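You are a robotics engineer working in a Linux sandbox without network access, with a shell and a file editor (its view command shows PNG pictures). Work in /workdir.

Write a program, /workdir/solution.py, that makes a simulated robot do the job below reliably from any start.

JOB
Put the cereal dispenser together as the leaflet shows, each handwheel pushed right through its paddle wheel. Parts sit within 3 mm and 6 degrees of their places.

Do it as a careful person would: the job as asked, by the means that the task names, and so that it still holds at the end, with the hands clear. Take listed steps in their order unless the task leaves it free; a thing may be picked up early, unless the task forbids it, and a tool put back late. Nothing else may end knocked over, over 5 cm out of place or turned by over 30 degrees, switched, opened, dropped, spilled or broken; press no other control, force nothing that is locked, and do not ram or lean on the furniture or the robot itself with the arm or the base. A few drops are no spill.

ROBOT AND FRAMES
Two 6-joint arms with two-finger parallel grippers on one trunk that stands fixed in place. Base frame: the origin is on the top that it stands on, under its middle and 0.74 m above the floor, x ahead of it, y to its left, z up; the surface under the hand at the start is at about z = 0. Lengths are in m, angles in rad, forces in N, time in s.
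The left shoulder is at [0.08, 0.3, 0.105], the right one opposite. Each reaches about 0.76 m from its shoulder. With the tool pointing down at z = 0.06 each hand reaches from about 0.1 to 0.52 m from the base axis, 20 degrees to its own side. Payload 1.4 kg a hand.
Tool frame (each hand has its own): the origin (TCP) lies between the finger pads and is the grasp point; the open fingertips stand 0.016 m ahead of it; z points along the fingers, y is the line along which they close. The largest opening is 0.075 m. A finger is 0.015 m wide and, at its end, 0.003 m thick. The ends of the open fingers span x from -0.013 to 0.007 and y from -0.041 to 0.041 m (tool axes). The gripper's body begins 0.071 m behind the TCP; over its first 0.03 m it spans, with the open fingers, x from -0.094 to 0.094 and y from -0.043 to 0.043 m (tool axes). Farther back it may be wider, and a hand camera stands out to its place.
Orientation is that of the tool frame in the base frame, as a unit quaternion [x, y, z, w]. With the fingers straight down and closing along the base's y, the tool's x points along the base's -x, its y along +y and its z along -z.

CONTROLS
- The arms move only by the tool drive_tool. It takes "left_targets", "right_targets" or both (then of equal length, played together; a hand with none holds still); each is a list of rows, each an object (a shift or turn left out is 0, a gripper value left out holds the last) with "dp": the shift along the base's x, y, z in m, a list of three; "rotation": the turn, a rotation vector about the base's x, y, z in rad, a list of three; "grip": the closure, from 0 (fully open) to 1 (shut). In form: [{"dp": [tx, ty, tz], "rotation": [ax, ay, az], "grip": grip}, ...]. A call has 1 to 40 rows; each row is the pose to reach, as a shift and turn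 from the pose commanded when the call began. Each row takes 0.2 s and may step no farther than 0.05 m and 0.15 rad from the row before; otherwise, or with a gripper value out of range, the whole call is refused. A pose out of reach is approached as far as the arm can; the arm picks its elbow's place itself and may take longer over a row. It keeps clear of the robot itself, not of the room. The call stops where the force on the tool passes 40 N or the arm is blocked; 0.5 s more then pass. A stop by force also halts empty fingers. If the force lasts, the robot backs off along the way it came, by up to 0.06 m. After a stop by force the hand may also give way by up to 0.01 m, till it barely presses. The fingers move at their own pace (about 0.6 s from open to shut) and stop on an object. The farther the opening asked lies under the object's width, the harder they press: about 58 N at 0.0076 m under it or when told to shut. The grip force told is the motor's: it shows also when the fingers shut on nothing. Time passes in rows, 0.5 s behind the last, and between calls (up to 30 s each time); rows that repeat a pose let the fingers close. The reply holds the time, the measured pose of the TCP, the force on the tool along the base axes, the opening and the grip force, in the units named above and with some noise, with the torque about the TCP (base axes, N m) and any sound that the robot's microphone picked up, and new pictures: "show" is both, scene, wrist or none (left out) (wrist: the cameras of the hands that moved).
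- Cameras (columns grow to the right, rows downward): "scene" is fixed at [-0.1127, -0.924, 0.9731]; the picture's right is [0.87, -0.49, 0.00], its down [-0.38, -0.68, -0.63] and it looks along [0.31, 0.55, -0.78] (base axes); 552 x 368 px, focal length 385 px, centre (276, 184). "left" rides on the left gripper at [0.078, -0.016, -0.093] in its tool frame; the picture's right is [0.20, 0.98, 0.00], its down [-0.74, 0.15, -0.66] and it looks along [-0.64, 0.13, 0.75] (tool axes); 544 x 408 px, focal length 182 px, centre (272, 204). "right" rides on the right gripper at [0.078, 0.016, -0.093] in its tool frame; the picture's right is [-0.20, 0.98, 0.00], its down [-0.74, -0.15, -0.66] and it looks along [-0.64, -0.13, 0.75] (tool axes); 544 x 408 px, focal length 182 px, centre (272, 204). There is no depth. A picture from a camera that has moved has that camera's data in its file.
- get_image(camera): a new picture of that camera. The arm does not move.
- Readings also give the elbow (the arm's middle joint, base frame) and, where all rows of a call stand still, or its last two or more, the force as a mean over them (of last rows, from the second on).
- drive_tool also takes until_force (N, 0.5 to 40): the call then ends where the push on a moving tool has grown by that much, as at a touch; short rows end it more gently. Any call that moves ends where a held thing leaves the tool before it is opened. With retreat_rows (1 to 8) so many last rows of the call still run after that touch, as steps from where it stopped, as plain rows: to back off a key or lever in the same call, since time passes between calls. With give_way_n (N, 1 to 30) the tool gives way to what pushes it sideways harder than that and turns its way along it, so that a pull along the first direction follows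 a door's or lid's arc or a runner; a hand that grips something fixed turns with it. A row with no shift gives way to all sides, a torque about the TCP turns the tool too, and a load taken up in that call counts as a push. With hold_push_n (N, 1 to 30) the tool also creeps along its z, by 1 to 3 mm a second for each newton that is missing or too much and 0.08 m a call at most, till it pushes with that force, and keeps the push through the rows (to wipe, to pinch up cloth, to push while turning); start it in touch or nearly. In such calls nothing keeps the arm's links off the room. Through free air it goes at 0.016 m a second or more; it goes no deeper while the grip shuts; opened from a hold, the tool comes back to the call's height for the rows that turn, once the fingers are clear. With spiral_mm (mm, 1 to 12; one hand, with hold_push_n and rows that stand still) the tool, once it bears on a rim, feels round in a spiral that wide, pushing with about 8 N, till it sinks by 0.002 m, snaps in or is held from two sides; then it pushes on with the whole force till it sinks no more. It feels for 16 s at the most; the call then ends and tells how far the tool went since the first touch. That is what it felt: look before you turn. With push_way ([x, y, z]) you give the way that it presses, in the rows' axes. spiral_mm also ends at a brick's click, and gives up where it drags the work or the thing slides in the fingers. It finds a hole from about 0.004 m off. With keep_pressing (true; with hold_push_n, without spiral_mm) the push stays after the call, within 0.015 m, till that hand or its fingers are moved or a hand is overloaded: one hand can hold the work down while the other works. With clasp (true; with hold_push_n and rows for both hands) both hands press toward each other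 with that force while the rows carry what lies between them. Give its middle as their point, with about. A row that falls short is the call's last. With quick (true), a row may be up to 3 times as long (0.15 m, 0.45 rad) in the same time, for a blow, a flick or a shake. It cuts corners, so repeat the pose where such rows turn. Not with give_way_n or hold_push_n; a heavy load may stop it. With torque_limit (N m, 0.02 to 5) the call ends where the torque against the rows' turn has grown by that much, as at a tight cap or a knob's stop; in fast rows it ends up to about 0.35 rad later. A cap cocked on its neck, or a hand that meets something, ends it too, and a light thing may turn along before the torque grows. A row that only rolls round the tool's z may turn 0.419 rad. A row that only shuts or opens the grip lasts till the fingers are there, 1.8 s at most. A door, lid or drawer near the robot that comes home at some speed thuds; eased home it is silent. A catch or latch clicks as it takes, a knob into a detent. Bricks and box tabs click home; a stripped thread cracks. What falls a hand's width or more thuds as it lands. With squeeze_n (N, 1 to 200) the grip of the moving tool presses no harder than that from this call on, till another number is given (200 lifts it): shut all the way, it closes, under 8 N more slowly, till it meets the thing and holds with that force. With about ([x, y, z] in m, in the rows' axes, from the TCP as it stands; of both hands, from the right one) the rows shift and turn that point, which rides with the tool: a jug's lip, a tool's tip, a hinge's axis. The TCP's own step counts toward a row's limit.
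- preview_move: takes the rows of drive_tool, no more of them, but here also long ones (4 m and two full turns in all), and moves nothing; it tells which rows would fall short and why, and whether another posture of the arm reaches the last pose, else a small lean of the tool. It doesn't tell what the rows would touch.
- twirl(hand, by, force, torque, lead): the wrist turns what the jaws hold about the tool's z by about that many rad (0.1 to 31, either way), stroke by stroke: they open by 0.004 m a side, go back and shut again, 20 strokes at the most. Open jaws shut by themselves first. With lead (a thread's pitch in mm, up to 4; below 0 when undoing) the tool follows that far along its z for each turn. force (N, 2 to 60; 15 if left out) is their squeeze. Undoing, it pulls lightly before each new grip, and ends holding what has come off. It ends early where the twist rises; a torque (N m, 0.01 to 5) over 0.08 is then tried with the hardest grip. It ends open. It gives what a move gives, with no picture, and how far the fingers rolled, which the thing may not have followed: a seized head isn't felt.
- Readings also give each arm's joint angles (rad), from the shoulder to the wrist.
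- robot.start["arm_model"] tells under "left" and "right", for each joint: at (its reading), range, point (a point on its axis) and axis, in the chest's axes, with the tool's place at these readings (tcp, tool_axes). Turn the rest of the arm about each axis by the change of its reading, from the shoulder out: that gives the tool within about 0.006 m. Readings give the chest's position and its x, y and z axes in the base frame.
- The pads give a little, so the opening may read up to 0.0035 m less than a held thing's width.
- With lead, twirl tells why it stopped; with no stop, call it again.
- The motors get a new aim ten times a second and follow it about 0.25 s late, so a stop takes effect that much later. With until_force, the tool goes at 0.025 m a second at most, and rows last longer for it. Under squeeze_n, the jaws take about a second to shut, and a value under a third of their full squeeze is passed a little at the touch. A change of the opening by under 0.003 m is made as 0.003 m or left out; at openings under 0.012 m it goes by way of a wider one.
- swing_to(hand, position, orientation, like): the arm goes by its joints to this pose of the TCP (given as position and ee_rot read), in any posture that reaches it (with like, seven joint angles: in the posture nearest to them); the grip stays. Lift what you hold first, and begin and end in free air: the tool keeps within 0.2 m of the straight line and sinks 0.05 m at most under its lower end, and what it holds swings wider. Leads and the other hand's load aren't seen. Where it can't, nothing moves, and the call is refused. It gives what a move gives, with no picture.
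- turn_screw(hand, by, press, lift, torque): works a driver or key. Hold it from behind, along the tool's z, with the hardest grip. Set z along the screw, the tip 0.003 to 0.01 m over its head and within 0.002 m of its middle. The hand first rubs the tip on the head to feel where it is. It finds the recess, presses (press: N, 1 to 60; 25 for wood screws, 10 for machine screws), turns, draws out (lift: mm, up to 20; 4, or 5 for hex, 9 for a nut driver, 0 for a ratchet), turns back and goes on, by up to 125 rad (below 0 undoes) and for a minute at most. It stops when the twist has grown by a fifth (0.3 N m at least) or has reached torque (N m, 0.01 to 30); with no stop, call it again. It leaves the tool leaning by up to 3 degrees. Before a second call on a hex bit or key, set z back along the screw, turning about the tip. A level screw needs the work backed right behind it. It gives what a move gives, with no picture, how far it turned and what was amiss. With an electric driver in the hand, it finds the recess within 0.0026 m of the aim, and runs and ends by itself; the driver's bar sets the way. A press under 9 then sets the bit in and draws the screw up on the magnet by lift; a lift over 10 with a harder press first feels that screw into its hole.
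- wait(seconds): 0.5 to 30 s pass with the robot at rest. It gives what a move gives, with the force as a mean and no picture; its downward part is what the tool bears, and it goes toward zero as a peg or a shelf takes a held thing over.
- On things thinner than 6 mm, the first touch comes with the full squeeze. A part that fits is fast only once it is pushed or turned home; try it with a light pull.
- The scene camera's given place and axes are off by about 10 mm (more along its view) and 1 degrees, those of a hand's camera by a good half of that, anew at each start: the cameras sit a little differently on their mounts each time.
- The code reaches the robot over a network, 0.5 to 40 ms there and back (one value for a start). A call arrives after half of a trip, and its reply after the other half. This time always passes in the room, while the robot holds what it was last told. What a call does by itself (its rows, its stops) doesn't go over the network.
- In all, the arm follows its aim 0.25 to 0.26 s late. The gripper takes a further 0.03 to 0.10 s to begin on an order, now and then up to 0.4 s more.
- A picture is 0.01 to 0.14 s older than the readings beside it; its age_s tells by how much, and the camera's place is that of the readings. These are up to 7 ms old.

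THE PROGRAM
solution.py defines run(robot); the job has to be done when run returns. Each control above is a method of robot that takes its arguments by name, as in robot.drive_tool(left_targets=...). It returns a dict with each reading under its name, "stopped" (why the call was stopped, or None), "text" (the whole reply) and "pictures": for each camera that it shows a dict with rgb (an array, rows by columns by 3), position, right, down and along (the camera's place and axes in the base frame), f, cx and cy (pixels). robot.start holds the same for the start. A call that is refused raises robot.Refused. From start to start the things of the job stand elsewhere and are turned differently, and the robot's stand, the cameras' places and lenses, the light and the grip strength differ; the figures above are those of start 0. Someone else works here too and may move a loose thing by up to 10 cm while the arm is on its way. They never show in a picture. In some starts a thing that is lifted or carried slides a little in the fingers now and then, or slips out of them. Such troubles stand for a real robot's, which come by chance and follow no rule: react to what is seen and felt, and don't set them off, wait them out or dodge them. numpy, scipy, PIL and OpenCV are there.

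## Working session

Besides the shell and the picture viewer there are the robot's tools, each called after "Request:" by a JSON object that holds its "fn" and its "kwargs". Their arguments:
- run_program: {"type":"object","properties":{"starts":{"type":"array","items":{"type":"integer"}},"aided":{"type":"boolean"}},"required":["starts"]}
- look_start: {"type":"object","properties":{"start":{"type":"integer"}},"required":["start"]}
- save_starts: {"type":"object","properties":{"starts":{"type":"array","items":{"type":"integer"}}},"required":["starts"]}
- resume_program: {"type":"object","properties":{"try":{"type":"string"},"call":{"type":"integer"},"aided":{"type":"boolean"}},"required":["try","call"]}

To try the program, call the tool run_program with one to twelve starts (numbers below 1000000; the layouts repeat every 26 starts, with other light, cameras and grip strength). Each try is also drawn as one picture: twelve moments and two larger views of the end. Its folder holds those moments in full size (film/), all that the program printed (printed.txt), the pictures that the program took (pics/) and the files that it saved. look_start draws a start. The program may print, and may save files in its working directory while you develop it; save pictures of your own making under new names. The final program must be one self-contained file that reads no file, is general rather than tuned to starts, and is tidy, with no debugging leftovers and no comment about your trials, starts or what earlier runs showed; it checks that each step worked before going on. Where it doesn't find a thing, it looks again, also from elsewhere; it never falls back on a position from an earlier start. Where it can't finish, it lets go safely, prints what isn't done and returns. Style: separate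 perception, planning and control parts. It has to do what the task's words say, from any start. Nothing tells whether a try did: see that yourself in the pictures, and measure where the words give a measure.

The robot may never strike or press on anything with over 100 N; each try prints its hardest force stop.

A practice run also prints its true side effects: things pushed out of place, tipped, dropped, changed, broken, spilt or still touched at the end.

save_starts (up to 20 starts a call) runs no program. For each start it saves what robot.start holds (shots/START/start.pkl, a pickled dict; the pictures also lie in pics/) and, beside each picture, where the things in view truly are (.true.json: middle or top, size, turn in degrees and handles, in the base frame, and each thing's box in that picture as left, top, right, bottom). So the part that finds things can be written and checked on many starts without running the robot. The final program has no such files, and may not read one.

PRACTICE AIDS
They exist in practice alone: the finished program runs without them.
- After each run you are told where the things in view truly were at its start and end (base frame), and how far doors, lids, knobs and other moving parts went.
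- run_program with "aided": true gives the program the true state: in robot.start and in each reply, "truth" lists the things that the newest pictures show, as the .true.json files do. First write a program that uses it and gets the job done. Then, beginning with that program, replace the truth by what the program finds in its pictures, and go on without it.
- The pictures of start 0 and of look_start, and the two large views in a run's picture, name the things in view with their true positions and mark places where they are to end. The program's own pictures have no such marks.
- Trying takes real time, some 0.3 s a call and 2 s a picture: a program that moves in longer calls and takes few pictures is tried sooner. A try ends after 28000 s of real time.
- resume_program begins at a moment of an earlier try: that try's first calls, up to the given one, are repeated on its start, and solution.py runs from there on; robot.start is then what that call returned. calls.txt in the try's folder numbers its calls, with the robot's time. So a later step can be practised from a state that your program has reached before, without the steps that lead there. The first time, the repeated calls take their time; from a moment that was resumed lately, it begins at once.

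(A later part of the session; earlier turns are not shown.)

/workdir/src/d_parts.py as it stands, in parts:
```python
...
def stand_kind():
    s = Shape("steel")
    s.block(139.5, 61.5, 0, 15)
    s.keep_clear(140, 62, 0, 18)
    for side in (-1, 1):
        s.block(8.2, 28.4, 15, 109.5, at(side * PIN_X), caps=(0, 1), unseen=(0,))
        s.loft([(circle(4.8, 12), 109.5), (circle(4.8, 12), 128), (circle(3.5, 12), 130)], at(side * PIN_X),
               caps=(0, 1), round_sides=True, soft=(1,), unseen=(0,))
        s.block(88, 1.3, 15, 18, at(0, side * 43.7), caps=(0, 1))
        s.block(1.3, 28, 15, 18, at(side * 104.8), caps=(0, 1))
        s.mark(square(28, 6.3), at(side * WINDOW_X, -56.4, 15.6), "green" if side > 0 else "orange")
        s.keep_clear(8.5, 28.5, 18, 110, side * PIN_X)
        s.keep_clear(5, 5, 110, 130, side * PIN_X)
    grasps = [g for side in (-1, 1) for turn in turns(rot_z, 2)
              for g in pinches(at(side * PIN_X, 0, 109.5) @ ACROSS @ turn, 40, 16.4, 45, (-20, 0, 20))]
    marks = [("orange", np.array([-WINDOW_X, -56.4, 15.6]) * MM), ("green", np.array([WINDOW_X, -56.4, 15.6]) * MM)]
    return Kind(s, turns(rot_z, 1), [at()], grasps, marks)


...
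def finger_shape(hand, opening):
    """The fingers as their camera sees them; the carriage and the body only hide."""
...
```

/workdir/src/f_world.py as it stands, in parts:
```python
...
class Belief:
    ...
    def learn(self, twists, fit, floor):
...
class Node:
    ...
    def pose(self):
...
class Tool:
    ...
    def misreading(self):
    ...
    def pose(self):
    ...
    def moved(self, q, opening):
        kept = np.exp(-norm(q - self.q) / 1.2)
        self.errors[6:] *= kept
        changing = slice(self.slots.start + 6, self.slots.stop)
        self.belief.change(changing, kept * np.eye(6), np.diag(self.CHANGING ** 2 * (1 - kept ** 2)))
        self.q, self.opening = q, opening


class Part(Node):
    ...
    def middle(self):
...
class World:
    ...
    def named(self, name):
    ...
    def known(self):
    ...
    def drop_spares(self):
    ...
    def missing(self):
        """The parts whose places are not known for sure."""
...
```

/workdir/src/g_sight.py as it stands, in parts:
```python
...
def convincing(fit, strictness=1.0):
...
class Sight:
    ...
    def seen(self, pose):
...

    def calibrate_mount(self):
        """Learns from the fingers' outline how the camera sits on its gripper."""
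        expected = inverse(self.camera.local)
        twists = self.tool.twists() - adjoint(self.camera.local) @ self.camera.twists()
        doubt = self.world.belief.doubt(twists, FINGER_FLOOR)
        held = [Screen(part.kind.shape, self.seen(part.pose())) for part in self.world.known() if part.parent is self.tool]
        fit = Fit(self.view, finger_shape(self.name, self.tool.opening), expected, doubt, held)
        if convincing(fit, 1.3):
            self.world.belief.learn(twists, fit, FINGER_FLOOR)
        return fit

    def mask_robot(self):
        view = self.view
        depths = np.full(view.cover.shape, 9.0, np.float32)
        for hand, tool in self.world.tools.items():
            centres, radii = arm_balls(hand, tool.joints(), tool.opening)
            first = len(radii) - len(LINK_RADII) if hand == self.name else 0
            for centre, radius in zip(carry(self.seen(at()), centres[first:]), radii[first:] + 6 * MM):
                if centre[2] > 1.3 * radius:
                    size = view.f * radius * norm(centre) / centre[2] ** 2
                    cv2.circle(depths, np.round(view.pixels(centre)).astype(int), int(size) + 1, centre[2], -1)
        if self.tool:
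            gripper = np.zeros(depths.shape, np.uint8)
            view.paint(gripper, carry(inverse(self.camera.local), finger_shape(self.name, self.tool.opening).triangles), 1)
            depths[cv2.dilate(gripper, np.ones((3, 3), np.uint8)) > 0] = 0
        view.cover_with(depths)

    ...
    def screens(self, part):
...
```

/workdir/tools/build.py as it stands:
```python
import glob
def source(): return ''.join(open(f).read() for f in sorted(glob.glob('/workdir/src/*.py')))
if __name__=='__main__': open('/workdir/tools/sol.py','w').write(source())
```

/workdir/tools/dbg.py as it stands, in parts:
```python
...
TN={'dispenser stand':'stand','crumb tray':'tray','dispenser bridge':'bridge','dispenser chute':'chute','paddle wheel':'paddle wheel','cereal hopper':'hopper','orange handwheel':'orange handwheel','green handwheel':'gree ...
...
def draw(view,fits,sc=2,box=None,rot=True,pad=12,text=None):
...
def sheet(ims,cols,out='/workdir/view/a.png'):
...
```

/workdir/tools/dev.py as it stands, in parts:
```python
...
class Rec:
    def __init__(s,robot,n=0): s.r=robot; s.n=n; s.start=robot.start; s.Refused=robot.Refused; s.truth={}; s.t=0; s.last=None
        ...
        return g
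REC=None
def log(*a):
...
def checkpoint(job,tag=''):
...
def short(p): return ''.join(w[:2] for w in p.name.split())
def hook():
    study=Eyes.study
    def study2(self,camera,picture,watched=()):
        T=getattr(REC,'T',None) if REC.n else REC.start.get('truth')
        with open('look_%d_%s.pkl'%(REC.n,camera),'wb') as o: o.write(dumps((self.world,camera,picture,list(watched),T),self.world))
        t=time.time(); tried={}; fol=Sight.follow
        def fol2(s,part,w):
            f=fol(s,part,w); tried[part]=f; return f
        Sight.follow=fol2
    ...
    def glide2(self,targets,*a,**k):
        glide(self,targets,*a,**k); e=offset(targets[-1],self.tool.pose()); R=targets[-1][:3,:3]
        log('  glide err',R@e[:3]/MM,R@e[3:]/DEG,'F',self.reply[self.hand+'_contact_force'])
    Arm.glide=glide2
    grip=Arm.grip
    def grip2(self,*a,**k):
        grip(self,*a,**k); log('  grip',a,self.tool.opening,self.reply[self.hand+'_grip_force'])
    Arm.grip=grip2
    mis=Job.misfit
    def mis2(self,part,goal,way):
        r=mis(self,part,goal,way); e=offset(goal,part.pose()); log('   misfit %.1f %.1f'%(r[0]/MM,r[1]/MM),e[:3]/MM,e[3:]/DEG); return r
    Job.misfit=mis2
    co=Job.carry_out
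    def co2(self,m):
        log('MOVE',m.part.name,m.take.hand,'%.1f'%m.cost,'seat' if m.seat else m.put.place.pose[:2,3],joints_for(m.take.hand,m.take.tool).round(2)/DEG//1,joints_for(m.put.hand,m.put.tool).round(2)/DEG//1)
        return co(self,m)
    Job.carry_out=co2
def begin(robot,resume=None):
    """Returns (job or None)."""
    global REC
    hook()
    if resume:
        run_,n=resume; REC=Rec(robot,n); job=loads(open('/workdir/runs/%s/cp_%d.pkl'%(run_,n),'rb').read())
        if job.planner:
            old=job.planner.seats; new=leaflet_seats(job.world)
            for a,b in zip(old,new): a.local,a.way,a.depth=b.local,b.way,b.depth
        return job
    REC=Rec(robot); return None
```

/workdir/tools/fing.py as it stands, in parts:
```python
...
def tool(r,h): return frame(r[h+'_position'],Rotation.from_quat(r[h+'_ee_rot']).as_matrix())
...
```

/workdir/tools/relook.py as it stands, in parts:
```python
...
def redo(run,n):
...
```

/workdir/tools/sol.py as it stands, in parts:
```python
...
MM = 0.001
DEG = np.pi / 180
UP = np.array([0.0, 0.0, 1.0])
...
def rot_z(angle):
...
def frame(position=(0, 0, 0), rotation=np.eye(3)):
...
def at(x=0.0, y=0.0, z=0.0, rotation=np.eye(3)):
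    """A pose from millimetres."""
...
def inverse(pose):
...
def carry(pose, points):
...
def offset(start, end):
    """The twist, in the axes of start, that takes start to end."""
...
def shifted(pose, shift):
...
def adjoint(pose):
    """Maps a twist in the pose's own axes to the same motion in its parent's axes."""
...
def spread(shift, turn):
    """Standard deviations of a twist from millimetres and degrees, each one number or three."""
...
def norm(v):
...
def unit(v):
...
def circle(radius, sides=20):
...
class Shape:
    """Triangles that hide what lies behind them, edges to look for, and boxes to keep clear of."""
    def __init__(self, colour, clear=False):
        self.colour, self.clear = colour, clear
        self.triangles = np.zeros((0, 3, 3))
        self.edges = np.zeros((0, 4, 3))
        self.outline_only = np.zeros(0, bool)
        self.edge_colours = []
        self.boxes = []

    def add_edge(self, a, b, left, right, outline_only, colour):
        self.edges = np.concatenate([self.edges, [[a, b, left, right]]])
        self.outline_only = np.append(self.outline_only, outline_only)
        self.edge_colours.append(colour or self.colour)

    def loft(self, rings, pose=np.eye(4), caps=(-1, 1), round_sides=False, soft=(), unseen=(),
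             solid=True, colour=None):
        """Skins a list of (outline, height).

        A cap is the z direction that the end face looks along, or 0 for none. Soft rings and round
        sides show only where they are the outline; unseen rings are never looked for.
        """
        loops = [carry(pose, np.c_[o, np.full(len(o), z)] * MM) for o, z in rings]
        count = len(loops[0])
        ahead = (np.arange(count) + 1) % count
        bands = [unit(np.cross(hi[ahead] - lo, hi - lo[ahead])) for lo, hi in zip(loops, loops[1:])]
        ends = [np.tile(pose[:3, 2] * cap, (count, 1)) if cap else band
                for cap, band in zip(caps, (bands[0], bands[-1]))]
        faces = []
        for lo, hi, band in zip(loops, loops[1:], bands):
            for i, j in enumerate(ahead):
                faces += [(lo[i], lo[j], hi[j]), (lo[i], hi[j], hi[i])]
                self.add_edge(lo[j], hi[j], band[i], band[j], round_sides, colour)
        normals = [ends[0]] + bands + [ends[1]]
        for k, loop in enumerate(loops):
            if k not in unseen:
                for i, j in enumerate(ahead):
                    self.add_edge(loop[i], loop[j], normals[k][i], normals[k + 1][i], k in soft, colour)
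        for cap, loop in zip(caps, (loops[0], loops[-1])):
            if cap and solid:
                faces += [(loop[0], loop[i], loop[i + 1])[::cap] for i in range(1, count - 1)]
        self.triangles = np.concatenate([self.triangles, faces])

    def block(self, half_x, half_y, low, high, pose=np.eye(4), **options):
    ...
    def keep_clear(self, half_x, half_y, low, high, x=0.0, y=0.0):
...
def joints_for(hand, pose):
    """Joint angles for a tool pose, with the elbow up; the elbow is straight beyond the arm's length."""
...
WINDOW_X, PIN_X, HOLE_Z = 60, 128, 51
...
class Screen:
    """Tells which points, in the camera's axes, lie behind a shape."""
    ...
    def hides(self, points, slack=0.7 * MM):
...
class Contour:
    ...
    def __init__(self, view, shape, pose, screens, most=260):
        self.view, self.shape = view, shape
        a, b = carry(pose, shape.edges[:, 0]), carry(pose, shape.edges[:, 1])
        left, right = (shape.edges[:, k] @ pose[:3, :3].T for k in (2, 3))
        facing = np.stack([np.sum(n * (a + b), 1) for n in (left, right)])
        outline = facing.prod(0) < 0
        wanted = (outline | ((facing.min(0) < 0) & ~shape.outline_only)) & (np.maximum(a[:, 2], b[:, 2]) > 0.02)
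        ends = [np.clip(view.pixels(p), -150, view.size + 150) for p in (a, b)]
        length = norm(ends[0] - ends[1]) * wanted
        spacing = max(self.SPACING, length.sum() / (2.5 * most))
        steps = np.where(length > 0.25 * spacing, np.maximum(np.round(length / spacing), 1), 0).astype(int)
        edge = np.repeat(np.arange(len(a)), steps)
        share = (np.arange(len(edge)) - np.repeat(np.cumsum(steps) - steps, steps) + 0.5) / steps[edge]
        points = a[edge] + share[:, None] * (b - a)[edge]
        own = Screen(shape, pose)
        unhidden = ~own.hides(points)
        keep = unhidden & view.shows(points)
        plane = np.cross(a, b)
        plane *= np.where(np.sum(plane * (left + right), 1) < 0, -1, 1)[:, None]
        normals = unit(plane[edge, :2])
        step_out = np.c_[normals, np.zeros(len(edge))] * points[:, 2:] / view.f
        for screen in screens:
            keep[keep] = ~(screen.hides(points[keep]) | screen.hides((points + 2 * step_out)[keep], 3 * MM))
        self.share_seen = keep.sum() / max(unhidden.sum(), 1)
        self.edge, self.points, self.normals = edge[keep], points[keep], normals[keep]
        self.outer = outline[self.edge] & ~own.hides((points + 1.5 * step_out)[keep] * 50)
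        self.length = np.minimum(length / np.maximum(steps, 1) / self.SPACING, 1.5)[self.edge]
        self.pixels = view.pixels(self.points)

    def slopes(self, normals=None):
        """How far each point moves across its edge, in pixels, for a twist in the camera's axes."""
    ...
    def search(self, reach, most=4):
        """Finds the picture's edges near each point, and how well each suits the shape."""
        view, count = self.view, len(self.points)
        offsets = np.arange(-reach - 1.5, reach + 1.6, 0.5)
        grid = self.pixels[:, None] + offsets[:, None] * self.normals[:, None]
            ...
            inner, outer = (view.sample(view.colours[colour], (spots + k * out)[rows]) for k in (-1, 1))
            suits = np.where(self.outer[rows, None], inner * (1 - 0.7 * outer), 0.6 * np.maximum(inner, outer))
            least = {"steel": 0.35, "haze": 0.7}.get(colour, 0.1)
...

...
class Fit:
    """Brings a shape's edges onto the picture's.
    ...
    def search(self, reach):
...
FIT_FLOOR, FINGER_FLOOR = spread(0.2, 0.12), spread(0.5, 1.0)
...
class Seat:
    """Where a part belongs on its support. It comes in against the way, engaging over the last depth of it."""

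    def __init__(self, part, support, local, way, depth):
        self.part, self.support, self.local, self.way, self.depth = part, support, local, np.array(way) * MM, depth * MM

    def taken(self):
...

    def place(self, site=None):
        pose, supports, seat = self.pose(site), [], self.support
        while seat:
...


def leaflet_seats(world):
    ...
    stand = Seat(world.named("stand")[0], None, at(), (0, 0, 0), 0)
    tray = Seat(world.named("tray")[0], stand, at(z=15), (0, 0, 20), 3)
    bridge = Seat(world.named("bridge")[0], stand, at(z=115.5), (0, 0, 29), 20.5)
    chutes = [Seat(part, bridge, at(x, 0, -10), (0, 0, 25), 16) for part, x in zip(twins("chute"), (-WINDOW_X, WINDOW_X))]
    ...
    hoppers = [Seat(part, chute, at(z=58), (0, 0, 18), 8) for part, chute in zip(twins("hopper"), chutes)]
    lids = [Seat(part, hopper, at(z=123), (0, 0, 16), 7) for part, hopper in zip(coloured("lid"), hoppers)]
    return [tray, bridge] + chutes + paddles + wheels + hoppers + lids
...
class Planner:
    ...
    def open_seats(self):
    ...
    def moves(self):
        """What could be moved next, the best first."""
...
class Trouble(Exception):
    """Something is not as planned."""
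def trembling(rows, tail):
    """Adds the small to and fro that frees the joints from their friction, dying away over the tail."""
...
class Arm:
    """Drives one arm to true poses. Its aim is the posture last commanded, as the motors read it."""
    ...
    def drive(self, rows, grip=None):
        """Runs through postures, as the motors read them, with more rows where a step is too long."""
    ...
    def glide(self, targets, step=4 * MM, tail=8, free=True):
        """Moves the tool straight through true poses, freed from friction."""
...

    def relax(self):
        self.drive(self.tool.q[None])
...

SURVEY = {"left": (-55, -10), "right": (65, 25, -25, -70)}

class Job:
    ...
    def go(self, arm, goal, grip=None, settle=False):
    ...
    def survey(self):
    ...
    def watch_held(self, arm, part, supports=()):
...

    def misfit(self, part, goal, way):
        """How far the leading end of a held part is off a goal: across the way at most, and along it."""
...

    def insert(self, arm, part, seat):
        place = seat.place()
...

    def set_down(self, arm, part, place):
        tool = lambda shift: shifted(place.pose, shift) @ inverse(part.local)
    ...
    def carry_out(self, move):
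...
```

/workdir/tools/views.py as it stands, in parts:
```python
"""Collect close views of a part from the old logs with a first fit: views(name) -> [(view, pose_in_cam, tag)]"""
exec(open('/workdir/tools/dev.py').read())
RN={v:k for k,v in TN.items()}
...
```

View /workdir/view/a.png

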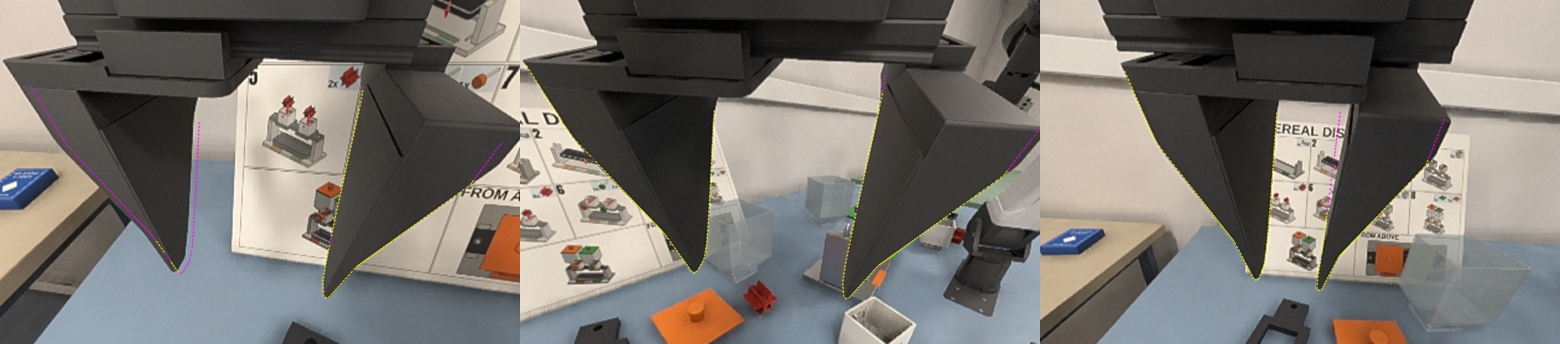

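```bash
cd /workdir && export OMP_NUM_THREADS=1 OPENBLAS_NUM_THREADS=1 && cat > tools/ed.py <<'E'
def sub(f,a,b,c=1):
    f='/workdir/src/'+f+'.py' if '/' not in f else f
    s=open(f).read(); assert a in s,(f,a); open(f,'w').write(s.replace(a,b,c))
def cut(f,a,b,new):
    """replace from the start of a up to (not including) b"""
    f='/workdir/src/'+f+'.py'; s=open(f).read(); i=s.index(a); j=s.index(b,i+1) if b else len(s); open(f,'w').write(s[:i]+new+s[j:])
E
python3 - <<'E'
exec(open('/workdir/tools/ed.py').read())
sub('b_shape','''        self.edge_colours = []
''','''        self.edge_colours, self.bevels = [], np.zeros(0)
''')
sub('b_shape','''outline_only, colour):
        self.edges =''','''outline_only, colour, bevel=0.0):
        self.bevels = np.append(self.bevels, bevel * MM)
        self.edges =''')
sub('b_shape','solid=True, colour=None):','solid=True, colour=None, bevel=0.0):')
sub('b_shape','round_sides, colour)','round_sides, colour, 0.0 if round_sides else bevel)')
sub('b_shape','k in soft, colour)','k in soft, colour, bevel)')
sub('b_shape','unseen rings are never looked for.','unseen rings are never looked for. The bevel is\n        the radius by which outward edges are rounded.')
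sub('e_fit','''        normals = unit(plane[edge, :2])
''','''        normals = unit(plane[edge, :2])
        both = left + right
        crest = unit(np.where(outline[:, None], plane, both))
        bevels = shape.bevels[:len(a)] * (np.sum((b - a) * np.cross(left, right), 1) > 0)
        rounding = bevels[:, None] * (crest - both / np.maximum(1 + np.sum(left * right, 1), 0.3)[:, None])
''')
sub('e_fit','''        self.edge, self.points, self.normals = edge[keep], points[keep], normals[keep]
        self.outer = outline[self.edge] & ~own.hides((points + 1.5 * step_out)[keep] * 50)
        self.length = np.minimum(length / np.maximum(steps, 1) / self.SPACING, 1.5)[self.edge]
''','''        self.edge, self.points, self.normals = edge[keep], (points + rounding[edge])[keep], normals[keep]
        self.outline, self.share = outline[self.edge], share[keep]
        self.outer = self.outline & ~own.hides((points + 1.5 * step_out)[keep] * 50)
        vague = (bevels * ~outline)[self.edge] * view.f / self.points[:, 2]
        self.length = np.minimum(length / np.maximum(steps, 1) / self.SPACING, 1.5)[self.edge] / (1 + (vague / 2) ** 2)
''')
sub('e_fit','''            suits = np.where(self.outer[rows, None], inner''','''            border = self.outer if colour == self.shape.colour else self.outline
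            suits = np.where(border[rows, None], inner''')
cut('g_sight','    def calibrate_mount','    def mask_robot','''    def calibrate_mount(self):
        """Learns from the fingers' outline how the camera sits on its gripper; it is least sure along its view."""
        believed, fingers = self.camera.local, finger_shape(self.name, self.tool.opening)
        held = [Screen(part.kind.shape, self.seen(part.pose())) for part in self.world.known() if part.parent is self.tool]
        deviation = np.sqrt(np.diag(self.world.belief.covariance)[self.camera.slots][2])
        tries = []
        for depth in (0, -1.8, 1.8) if deviation > 3 * MM else (0,):
            self.camera.local = believed @ frame(depth * deviation * UP)
            twists = self.tool.twists() - adjoint(self.camera.local) @ self.camera.twists()
            doubt = self.world.belief.doubt(twists, FINGER_FLOOR)
            tries.append((Fit(self.view, fingers, inverse(self.camera.local), doubt, held), self.camera.local, twists))
        fit, local, twists = max(tries, key=lambda entry: entry[0].evidence)
        self.camera.local = local if convincing(fit, 1.3) else believed
        if convincing(fit, 1.3):
            self.world.belief.learn(twists, fit, FINGER_FLOOR)
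        return fit

''')
E
python3 tools/build.py
cat > tools/refine.py <<'E'
"""refine.py model run:n,n.. [run:..] : measures a part's sizes from logged looks"""
exec(open('/workdir/tools/relook.py').read().split("if __name__")[0])
exec(open('/workdir/tools/models.py').read())
def gather(name,specs,maxd=0.3):
    out=[]
    for spec in specs:
        run,ns=spec.split(':'); run=glob.glob('/workdir/runs/%s*'%run)[0].split('/')[-1]
        fs=sorted(glob.glob(f'/workdir/runs/{run}/look_*t.pkl'),key=lambda f:int(f.split('look_')[1].split('_')[0]))
        for f in fs:
            n=f.split('look_')[1][:-4]; k=int(n.split('_')[0])
            if ns and not any(int(r.split('-')[0])<=k<=int(r.split('-')[-1]) for r in ns.split(',')): continue
            W,s,tried,watched,T=redo(run,n)
            for p,fit in tried.items():
                if name in p.name and fit.size>60 and norm(carry(fit.pose,p.kind.middle))<maxd: out.append([s.view,fit.pose,s.screens(p),run[:3]+':%d'%k,p.kind.shape.colour])
    return out
def refine(model,views,iters=8,loose=(0.6,0.3)):
    make,d,fixed=MODELS[model]; d=dict(d); keys=[k for k in d if k not in fixed]; d0=dict(d)
    for it in range(iters):
        H=np.eye(len(keys))/1.5**2; g=np.array([d0[k]-d[k] for k in keys])/1.5**2; fits=[]; sh={}
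        for v in views:
            if v[4] not in sh:
                s=make(d,v[4]); sh[v[4]]=s,[make({**d,k:d[k]+.01},v[4]) for k in keys]
            s,ds=sh[v[4]]; f=Fit(v[0],s,v[1],np.diag(spread(*loose)**2),v[2]); v[1]=f.pose; fits.append(f)
            c=f.contour
            if len(c.points)<10: continue
            c.search(3); w0=1.3 if it<iters//2 else .8
            m=c.merits*np.exp(-.5*(c.offsets/w0)**2); j=m.argmax(1); i=np.arange(len(j)); r=c.offsets[i,j]; w=m[i,j]*c.length
            S=c.slopes(); J=[]; R=f.pose[:3,:3]
            L,Rn=(s.edges[c.edge,k]@R.T for k in(2,3)); both=L+Rn
            pl=unit(np.c_[c.normals,-np.sum(c.normals*c.points[:,:2],1)/c.points[:,2]])
            rd=unit(np.where(c.outline[:,None],pl,both))-both/np.maximum(1+np.sum(L*Rn,1),.3)[:,None]
            for s2 in ds:
                e=(s2.edges-s.edges)[c.edge]; mv=((1-c.share[:,None])*e[:,0]+c.share[:,None]*e[:,1])@R.T+(s2.bevels-s.bevels)[c.edge,None]*rd
                J.append(np.sum(S[:,:3]*mv,1)/.01)
            J=np.array(J).T; A=(S.T*w)@S+np.diag(1/spread(3,1)**2); B=(S.T*w)@J; X=np.linalg.solve(A,B)
            H+=(J.T*w)@J-B.T@X; g+=(J.T*w)@r-X.T@((S.T*w)@r)
        st=np.clip(np.linalg.solve(H,g),-.8,.8)
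        for k,x in zip(keys,st): d[k]+=x
    sd=np.sqrt(np.diag(np.linalg.inv(H)))
    print(' '.join('%s=%.2f(%.2f)'%(k,d[k],x) for k,x in zip(keys,sd))); print([(v[3],round(float(f.support),2)) for v,f in zip(views,fits)])
    return fits
if __name__=='__main__':
    views=gather(sys.argv[1],sys.argv[2:],float(os.environ.get('MAXD',.3))); fits=refine(sys.argv[1],views)
    pick=[int(i) for i in os.environ['PICK'].split(',')] if 'PICK' in os.environ else np.argsort([-f.size for f in fits])[:4]
    sheet([draw(views[i][0],[fits[i]],int(os.environ.get('SZ',700)),'fit',text=views[i][3]) for i in pick],int(os.environ.get('COLS',2)))
E
cat > tools/models.py <<'E'
def m_stand(d,c):
    s=Shape('steel'); b=d['base']
    s.block(d['bx'],d['by'],0,b,bevel=d['bb'])
    for side in (-1,1):
        s.block(d['px'],d['py'],b,d['ptop'],at(side*d['pc']),caps=(0,1),unseen=(0,),bevel=d['pb'])
        s.loft([(circle(d['pr'],12),d['ptop']),(circle(d['pr'],12),d['top'])],at(side*d['pc']),caps=(0,1),round_sides=True,unseen=(0,),bevel=d['ch'])
        s.block(d['rl'],d['rw'],b,b+d['rh'],at(0,side*d['ry']),caps=(0,1),bevel=d['rb'])
        s.block(d['rw'],d['sl'],b,b+d['rh'],at(side*d['rx']),caps=(0,1),bevel=d['rb'])
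        s.block(d['lx'],(d['lo']-d['li'])/2,d['l0'],d['l1'],at(side*d['lc'],-(d['lo']+d['li'])/2),colour='green' if side>0 else 'orange')
    return s
MODELS=dict(stand=(m_stand,dict(base=16,bx=140,by=62,bb=2,px=8,py=28,pc=128,ptop=110,pb=2,pr=5,top=130,ch=2,rl=88,rw=1.5,rh=4.5,ry=43,rx=103.5,sl=28,rb=.5,lx=28,lc=60,lo=62.5,li=50,l0=1.5,l1=16.5),('base','bx','by')))
E
python3 tools/refine.py stand 014:9-47 012:28-40
```

```text
Traceback (most recent call last):
  File "/workdir/tools/refine.py", line 43, in <module>
    views=gather(sys.argv[1],sys.argv[2:],float(os.environ.get('MAXD',.3))); fits=refine(sys.argv[1],views)
  File "/workdir/tools/refine.py", line 12, in gather
    W,s,tried,watched,T=redo(run,n)
                        ~~~~^^^^^^^
  File "<string>", line 10, in redo
  File "/workdir/tools/sol.py", line 1220, in study
    sight.follow(part, part in watched)
    ~~~~~~~~~~~~^^^^^^^^^^^^^^^^^^^^^^^
  File "<string>", line 9, in fol2
  File "/workdir/tools/sol.py", line 1118, in follow
    self.learn(part, fit)
    ~~~~~~~~~~^^^^^^^^^^^
  File "/workdir/tools/sol.py", line 1085, in learn
    part.sightings += 1
    ^^^^^^^^^^^^^^
AttributeError: 'Part' object has no attribute 'sightings'
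```

View /workdir/view/a.png

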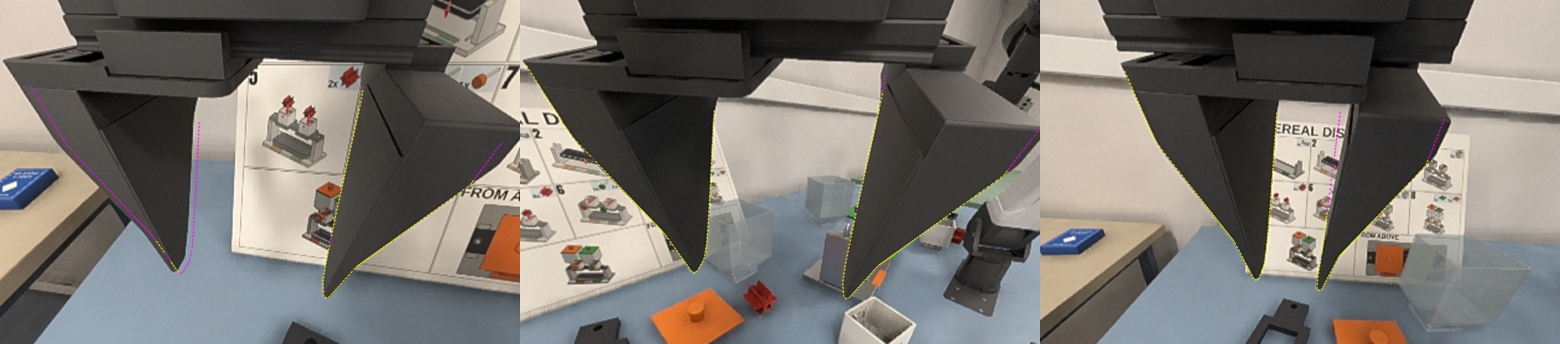

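```bash
cd /workdir && export OMP_NUM_THREADS=1 OPENBLAS_NUM_THREADS=1 && sed -i 's/^REC=None/REC=None\nPart.sightings=Part.credit=Part.holes_seen=0/' tools/dev.py && python3 tools/refine.py stand 014:9-47 012:28-40
```

```text
bb=7.23(0.17) px=8.58(0.11) py=28.89(0.11) pc=127.75(0.14) ptop=109.08(0.16) pb=2.47(0.36) pr=4.96(0.04) top=129.71(0.23) ch=3.33(0.50) rl=89.09(0.14) rw=1.37(0.03) rh=3.87(0.05) ry=42.88(0.05) rx=103.25(0.13) sl=29.03(0.14) rb=-0.05(0.13) lx=28.09(0.06) lc=60.01(0.10) lo=62.09(0.07) li=49.45(0.06) l0=4.82(0.17) l1=16.10(0.06)
[('014:9', 0.47), ('014:11', 0.48), ('014:13', 0.5), ('014:20', 0.39), ('014:23', 0.39), ('014:26', 0.38), ('014:29', 0.43), ('014:32', 0.41), ('014:35', 0.43), ('014:38', 0.44), ('014:41', 0.32), ('014:44', 0.38), ('014:47', 0.35), ('012:28', 0.42), ('012:32', 0.51), ('012:35', 0.55), ('012:38', 0.52), ('012:40', 0.52)]
```

View /workdir/view/a.png

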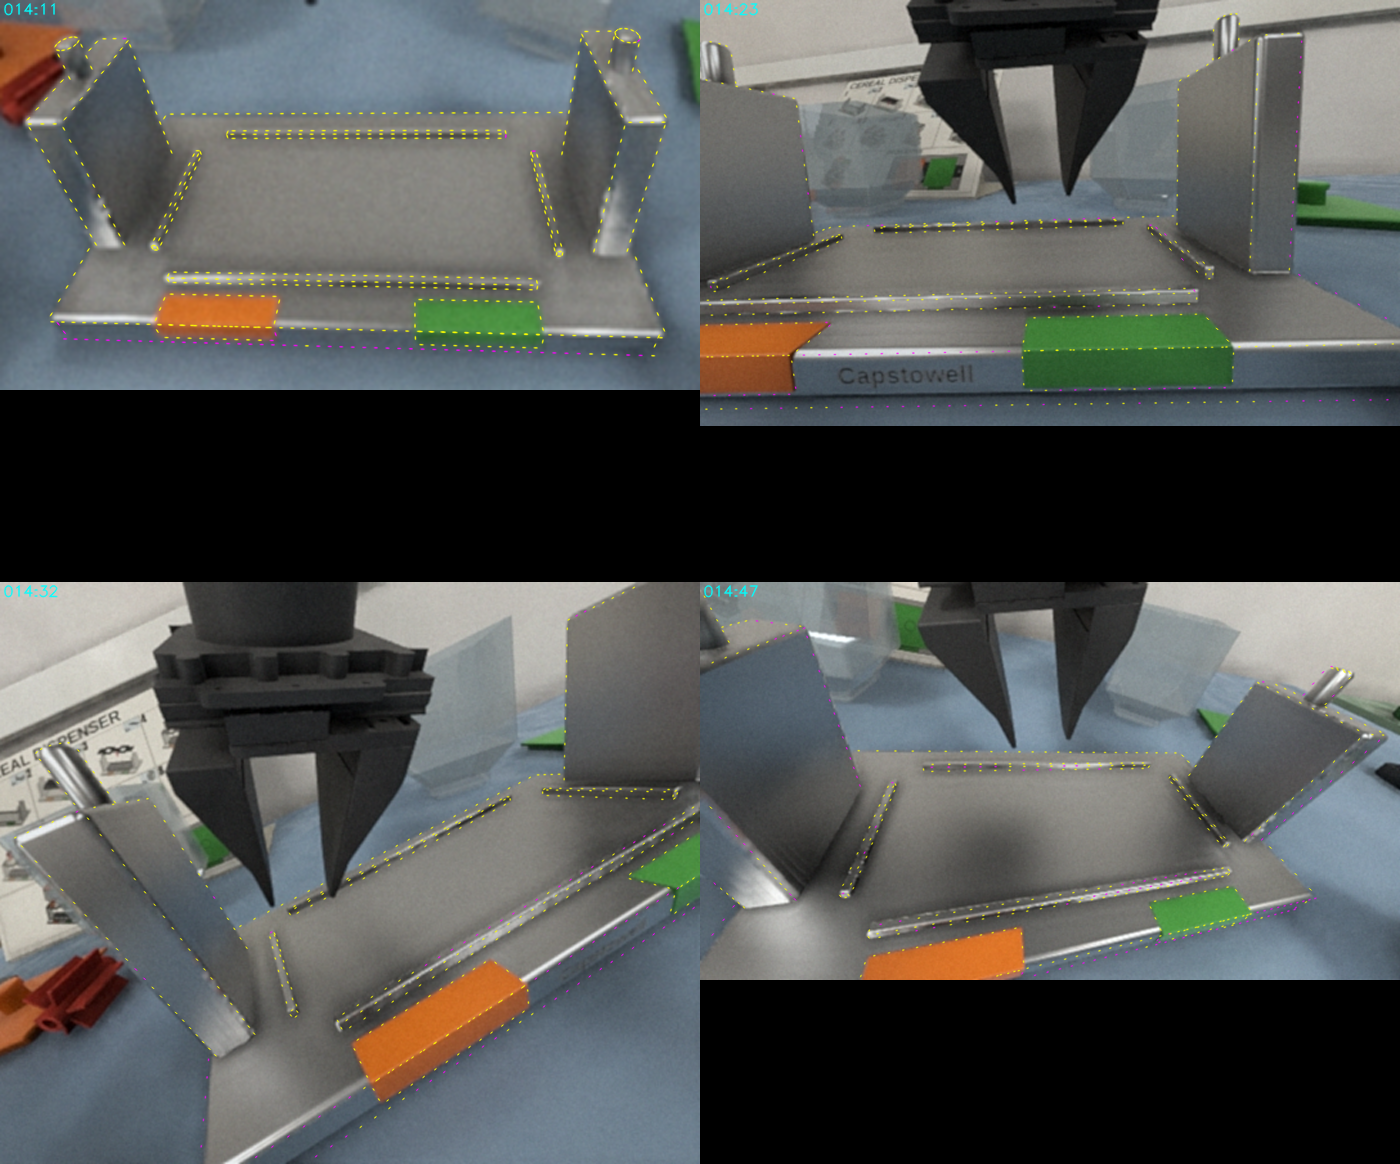

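```bash
cd /workdir && export OMP_NUM_THREADS=1 OPENBLAS_NUM_THREADS=1 && python3 - <<'E'
exec(open('/workdir/tools/ed.py').read())
sub('e_fit','''shape.bevels[:len(a)] * (np.sum((b - a) * np.cross(left, right), 1) > 0)''','''shape.bevels[:len(a)]''')
sub('/workdir/tools/models.py',"d['by'],0,b,","d['by'],d['b0'],b,")
sub('/workdir/tools/models.py',"base=16,bx=140,by=62,bb=2,px=8,py=28,pc=128,ptop=110,pb=2,pr=5,top=130,ch=2,rl=88,rw=1.5,rh=4.5,ry=43,rx=103.5,sl=28,rb=.5,lx=28,lc=60,lo=62.5,li=50,l0=1.5,l1=16.5),('base','bx','by')","b0=4,base=16,bx=140,by=62,bb=2,px=9,py=29,pc=128,ptop=110,pb=2,pr=5,top=130,ch=2,rl=89,rw=1.5,rh=4,ry=43,rx=103,sl=29,rb=.5,lx=28,lc=60,lo=62.2,li=49.6,l0=4.5,l1=16.2),('base','lc')")
E
python3 tools/build.py; python3 tools/refine.py stand 014:9-47 012:28-40
```

```text
b0=3.14(0.16) bx=140.04(0.25) by=62.67(0.14) bb=4.17(0.27) px=8.48(0.10) py=28.82(0.09) pc=127.85(0.16) ptop=109.19(0.16) pb=0.36(0.31) pr=4.92(0.04) top=129.98(0.28) ch=1.98(0.60) rl=89.38(0.16) rw=1.29(0.04) rh=3.68(0.05) ry=43.02(0.08) rx=102.99(0.13) sl=29.45(0.14) rb=-0.36(0.15) lx=27.88(0.06) lo=62.33(0.12) li=49.66(0.10) l0=5.18(0.09) l1=16.15(0.07)
[('014:9', 0.48), ('014:11', 0.49), ('014:13', 0.52), ('014:20', 0.44), ('014:23', 0.48), ('014:26', 0.44), ('014:29', 0.48), ('014:32', 0.47), ('014:35', 0.49), ('014:38', 0.49), ('014:41', 0.42), ('014:44', 0.43), ('014:47', 0.4), ('012:28', 0.41), ('012:32', 0.5), ('012:35', 0.5), ('012:38', 0.5), ('012:40', 0.49)]
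```

```bash
cd /workdir && export OMP_NUM_THREADS=1 OPENBLAS_NUM_THREADS=1 && python3 - <<'E'
exec(open('/workdir/tools/ed.py').read())
cut('d_parts','    s.block(139.5, 61.5, 0, 15)','        s.keep_clear(8.5, 28.5','''    s.block(139.7, 62.1, 3.7, 16, bevel=2.8)
    s.keep_clear(140, 62, 0, 20)
    for side in (-1, 1):
        s.block(8.6, 29, 16, 109.4, at(side * PIN_X), caps=(0, 1), unseen=(0,), bevel=0.8)
        s.loft([(circle(4.9, 12), 109.4), (circle(4.9, 12), 130)], at(side * PIN_X), caps=(0, 1), round_sides=True,
               unseen=(0,), bevel=2)
        s.block(89.4, 1.35, 16, 19.8, at(0, side * 43), caps=(0, 1))
        s.block(1.35, 29.4, 16, 19.8, at(side * 103), caps=(0, 1))
        s.block(27.9, 6.3, 5.1, 16.15, at(side * WINDOW_X, -56), colour="green" if side > 0 else "orange")
''')
sub('d_parts','-56.4, 15.6]) * MM), ("green", np.array([WINDOW_X, -56.4, 15.6])','-56, 16]) * MM), ("green", np.array([WINDOW_X, -56, 16])')
sub('f_world','kept = np.exp(-norm(q - self.q) / 1.2)','kept = np.exp(-min(0.02, 4 * norm(q - self.q)) - norm(q - self.q) / 1.2)')
sub('k_plan','''    def __init__(self, part, support, local, way, depth):
        self.part, self.support, self.local, self.way, self.depth = part, support, local, np.array(way) * MM, depth * MM
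''','''    def __init__(self, part, support, local, way, depth, firm=True):
        self.part, self.support, self.local, self.way, self.depth = part, support, local, np.array(way) * MM, depth * MM
        self.firm = firm
''')
sub('k_plan','at(z=15), (0, 0, 20), 3)','at(z=16), (0, 0, 20), 4)')
sub('k_plan','at(z=115.5), (0, 0, 29), 20.5)','at(z=116), (0, 0, 29), 20)')
sub('k_plan','(0, 0, 16), 7)','(0, 0, 16), 7, False)')
sub('m_control','''    def relax(self):''','''    def circle(self, target, along, radius):
        """Leads the tool once round a true pose, across the way along which it presses."""
        across = np.linalg.svd(along[None])[2][1:]
        angles = np.linspace(0, 2.5 * np.pi, 11)
        radii = radius * np.r_[0.6, np.ones(9), 0.5]
        shifts = radii[:, None] * np.c_[np.cos(angles), np.sin(angles)] @ across
        self.drive(trembling(joints_for(self.hand, shifted(target, np.r_[shifts, [0 * along]])) - self.tool.misreading(), 2))

    def relax(self):''')
cut('p_job','    def insert(self','    def set_down','''    def align(self, arm, part, seat):
        """Brings a held part right in front of its seat, looking and correcting in turn."""
        ready = seat.depth + 3 * MM
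        for _ in range(4):
            for _ in range(3):
                arm.glide([seat.pose_at(ready) @ inverse(part.local)])
                if seat.misfit(ready)[0] < 0.8 * MM:
                    break
            self.watch_held(arm, part, seat.place().supports)
            if seat.misfit(ready)[0] < 1.0 * MM:
                break

    def press(self, arm, part, seat, gap):
        """Moves a held part on till that gap is left, feeling round where it bears on a rim. Tells if it got there."""
        target = lambda: seat.pose_at(gap - PRESS) @ inverse(part.local)
        arm.glide([target()], step=2 * MM, tail=5, free=False)
        for radius in (2 * MM, 3.5 * MM, 5 * MM) if seat.firm else ():
            if seat.misfit(gap)[1] < 1.0 * MM:
                break
            arm.circle(target(), seat.direction(), radius)
        self.watch_held(arm, part, seat.place().supports)
        return seat.misfit(gap)[1] < 1.5 * MM

    def insert(self, arm, part, seat):
        self.go(arm, joints_for(arm.hand, seat.pose_at(norm(seat.way)) @ inverse(part.local)), settle=True)
        self.watch_held(arm, part, seat.place().supports)
        for _ in range(3):
            self.align(arm, part, seat)
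            if all(self.press(arm, part, seat, gap) for gap in seat.stages()):
                return
        raise Trouble(f"the {part.name} does not go in")

''')
cut('p_job','    def misfit(self','    def align','')
sub('p_job','SURVEY = {','PRESS = 2.5 * MM\nSURVEY = {')
sub('k_plan','''    def place(self, site=None):''','''    def direction(self):
        return self.pose()[:3, :3] @ unit(self.way)

    def pose_at(self, gap):
        return shifted(self.pose(), gap * self.direction())

    def stages(self):
        """The gaps at which the part has got past a rim, and the last."""
        return [self.depth - 3 * MM, 0.0] if self.depth > 6 * MM else [0.0]

    def misfit(self, gap):
        """How far the part's leading end is off its pose at that gap: across the way at most, and along it."""
        skin, along = self.part.kind.skin, self.direction()
        heights = skin @ unit(self.way)
        leading = skin[heights < heights.min() + 8 * MM]
        errors = carry(self.part.pose(), leading) - carry(self.pose_at(gap), leading)
        return norm(errors - np.outer(errors @ along, along)).max(), (np.mean(errors @ along) + np.max(errors @ along)) / 2

    def place(self, site=None):''')
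sub('/workdir/tools/dev.py','''    mis=Job.misfit
    def mis2(self,part,goal,way):
        r=mis(self,part,goal,way); e=offset(goal,part.pose()); log('   misfit %.1f %.1f'%(r[0]/MM,r[1]/MM),e[:3]/MM,e[3:]/DEG); return r
    Job.misfit=mis2
''','''    mis=Seat.misfit
    def mis2(self,gap):
        r=mis(self,gap); e=offset(self.pose_at(gap),self.part.pose()); log('   misfit@%.0f %.1f %.1f'%(gap/MM,r[0]/MM,r[1]/MM),(e/spread(1,1)).round(1)); return r
    Seat.misfit=mis2
    ci=Arm.circle
    def ci2(self,t,a,r):
        ci(self,t,a,r); log('  circle',r,'F',self.reply[self.hand+'_contact_force'])
    Arm.circle=ci2
''')
sub('/workdir/tools/dev.py','''        return co(self,m)
''','''        co(self,m); p=m.part
        log('  DONE',p.name,(offset(m.seat.local,p.local)/spread(1,1)).round(1) if m.seat and p.parent else '',truth(p,self.world))
''')
sub('/workdir/tools/dev.py','def hook():','''def truth(p,W):
    T=getattr(REC,'T',None)
    if not T: return ''
    REC.truth.update({t['name']:t for t in T if 'stand' in t['name']}); st=REC.truth.get('dispenser stand'); c=[t for t in T if TN.get(t['name'])==p.name]
    if not c or not st: return ''
    S=frame((*st['centre'][:2],0),rot_z(st['yaw']*DEG)); m=carry(inverse(W.named('stand')[0].pose()),p.middle())
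    t=min(c,key=lambda t:norm(carry(inverse(S),np.array(t['centre']))-m))
    return 'T %s yaw %d tilt %d z %s stand %s %d'%((carry(inverse(S),np.array(t['centre']))/MM).round(1),t['yaw']-st['yaw'],t['tilt'],t['foot_top_z'],st['centre'][:2],st['yaw'])
def loop(job,n):
    for k in range(n):
        checkpoint(job)
        if not job.planner.open_seats(): break
        t=time.time(); m=next(job.planner.moves()); log('plan %.1fs'%(time.time()-t))
        try: job.carry_out(m)
        except Trouble as t: log('TROUBLE',t,truth(m.part,job.world)); break
    checkpoint(job)
def hook():''')
sub('/workdir/tools/dev.py','a.local,a.way,a.depth=b.local,b.way,b.depth','a.__dict__.update({k:v for k,v in b.__dict__.items() if k not in("part","support")})')
E
python3 tools/build.py
cat > solution.py <<'E'
exec(open('/workdir/tools/dev.py').read())
def run(robot):
    begin(robot); job=Job(REC); job.survey(); W=job.world
    log('missing',[short(p) for p in W.missing()])
    W.drop_spares(); job.planner=Planner(W); loop(job,5)
E
```

```text
(no output)
```

Request:
{"fn": "run_program", "kwargs": {"starts": [1], "aided": true}}

```text
start 1: the program ran to its end; ended at 155 s after 75 calls; force stops 0; side effects: cd tray is still touched; picture: runs/015_start1/film.png
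truly, at the start (base frame, m): dispenser stand middle [0.255, -0.199, 0.065], turned -81.0 degrees; crumb tray middle [0.265, -0.661, 0.01], turned -3.0 degrees; dispenser bridge middle [0.281, 0.29, 0.006], turned -19.0 degrees; dispenser chute middle [0.133, 0.01, 0.033], turned -100.0 degrees; paddle wheel middle [0.296, 0.053, 0.019], turned -99.0 degrees; orange handwheel middle [0.217, 0.162, 0.017], turned -90.0 degrees; cereal hopper middle [0.394, 0.025, 0.065], turned -87.0 degrees; orange hopper lid middle [0.33, 0.142, 0.016], turned -90.0 degrees; dispenser chute middle [0.166, -0.41, 0.033], turned -77.0 degrees; paddle wheel middle [0.135, -0.484, 0.019], turned -95.0 degrees; green handwheel middle [0.217, -0.562, 0.017], turned -90.0 degrees; cereal hopper middle [0.431, -0.319, 0.065], turned -114.0 degrees; green hopper lid middle [0.403, -0.465, 0.016], turned -101.0 degrees; dispenser leaflet middle [0.584, 0.126, 0.133], turned -93.0 degrees
truly, at the end (base frame, m): dispenser stand middle [0.255, -0.199, 0.065], turned -81.0 degrees; crumb tray middle [0.255, -0.203, 0.03], turned 99.0 degrees; dispenser bridge middle [0.281, 0.29, 0.006], turned -19.0 degrees; dispenser chute middle [0.133, 0.01, 0.033], turned -100.0 degrees; paddle wheel middle [0.296, 0.053, 0.019], turned -99.0 degrees; orange handwheel middle [0.217, 0.162, 0.017], turned -90.0 degrees; cereal hopper middle [0.394, 0.025, 0.065], turned -87.0 degrees; orange hopper lid middle [0.33, 0.142, 0.016], turned -90.0 degrees; dispenser chute middle [0.166, -0.41, 0.033], turned -77.0 degrees; paddle wheel middle [0.135, -0.484, 0.019], turned -95.0 degrees; green handwheel middle [0.217, -0.562, 0.017], turned -90.0 degrees; cereal hopper middle [0.431, -0.319, 0.065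], turned -114.0 degrees; green hopper lid middle [0.403, -0.465, 0.016], turned -101.0 degrees
```

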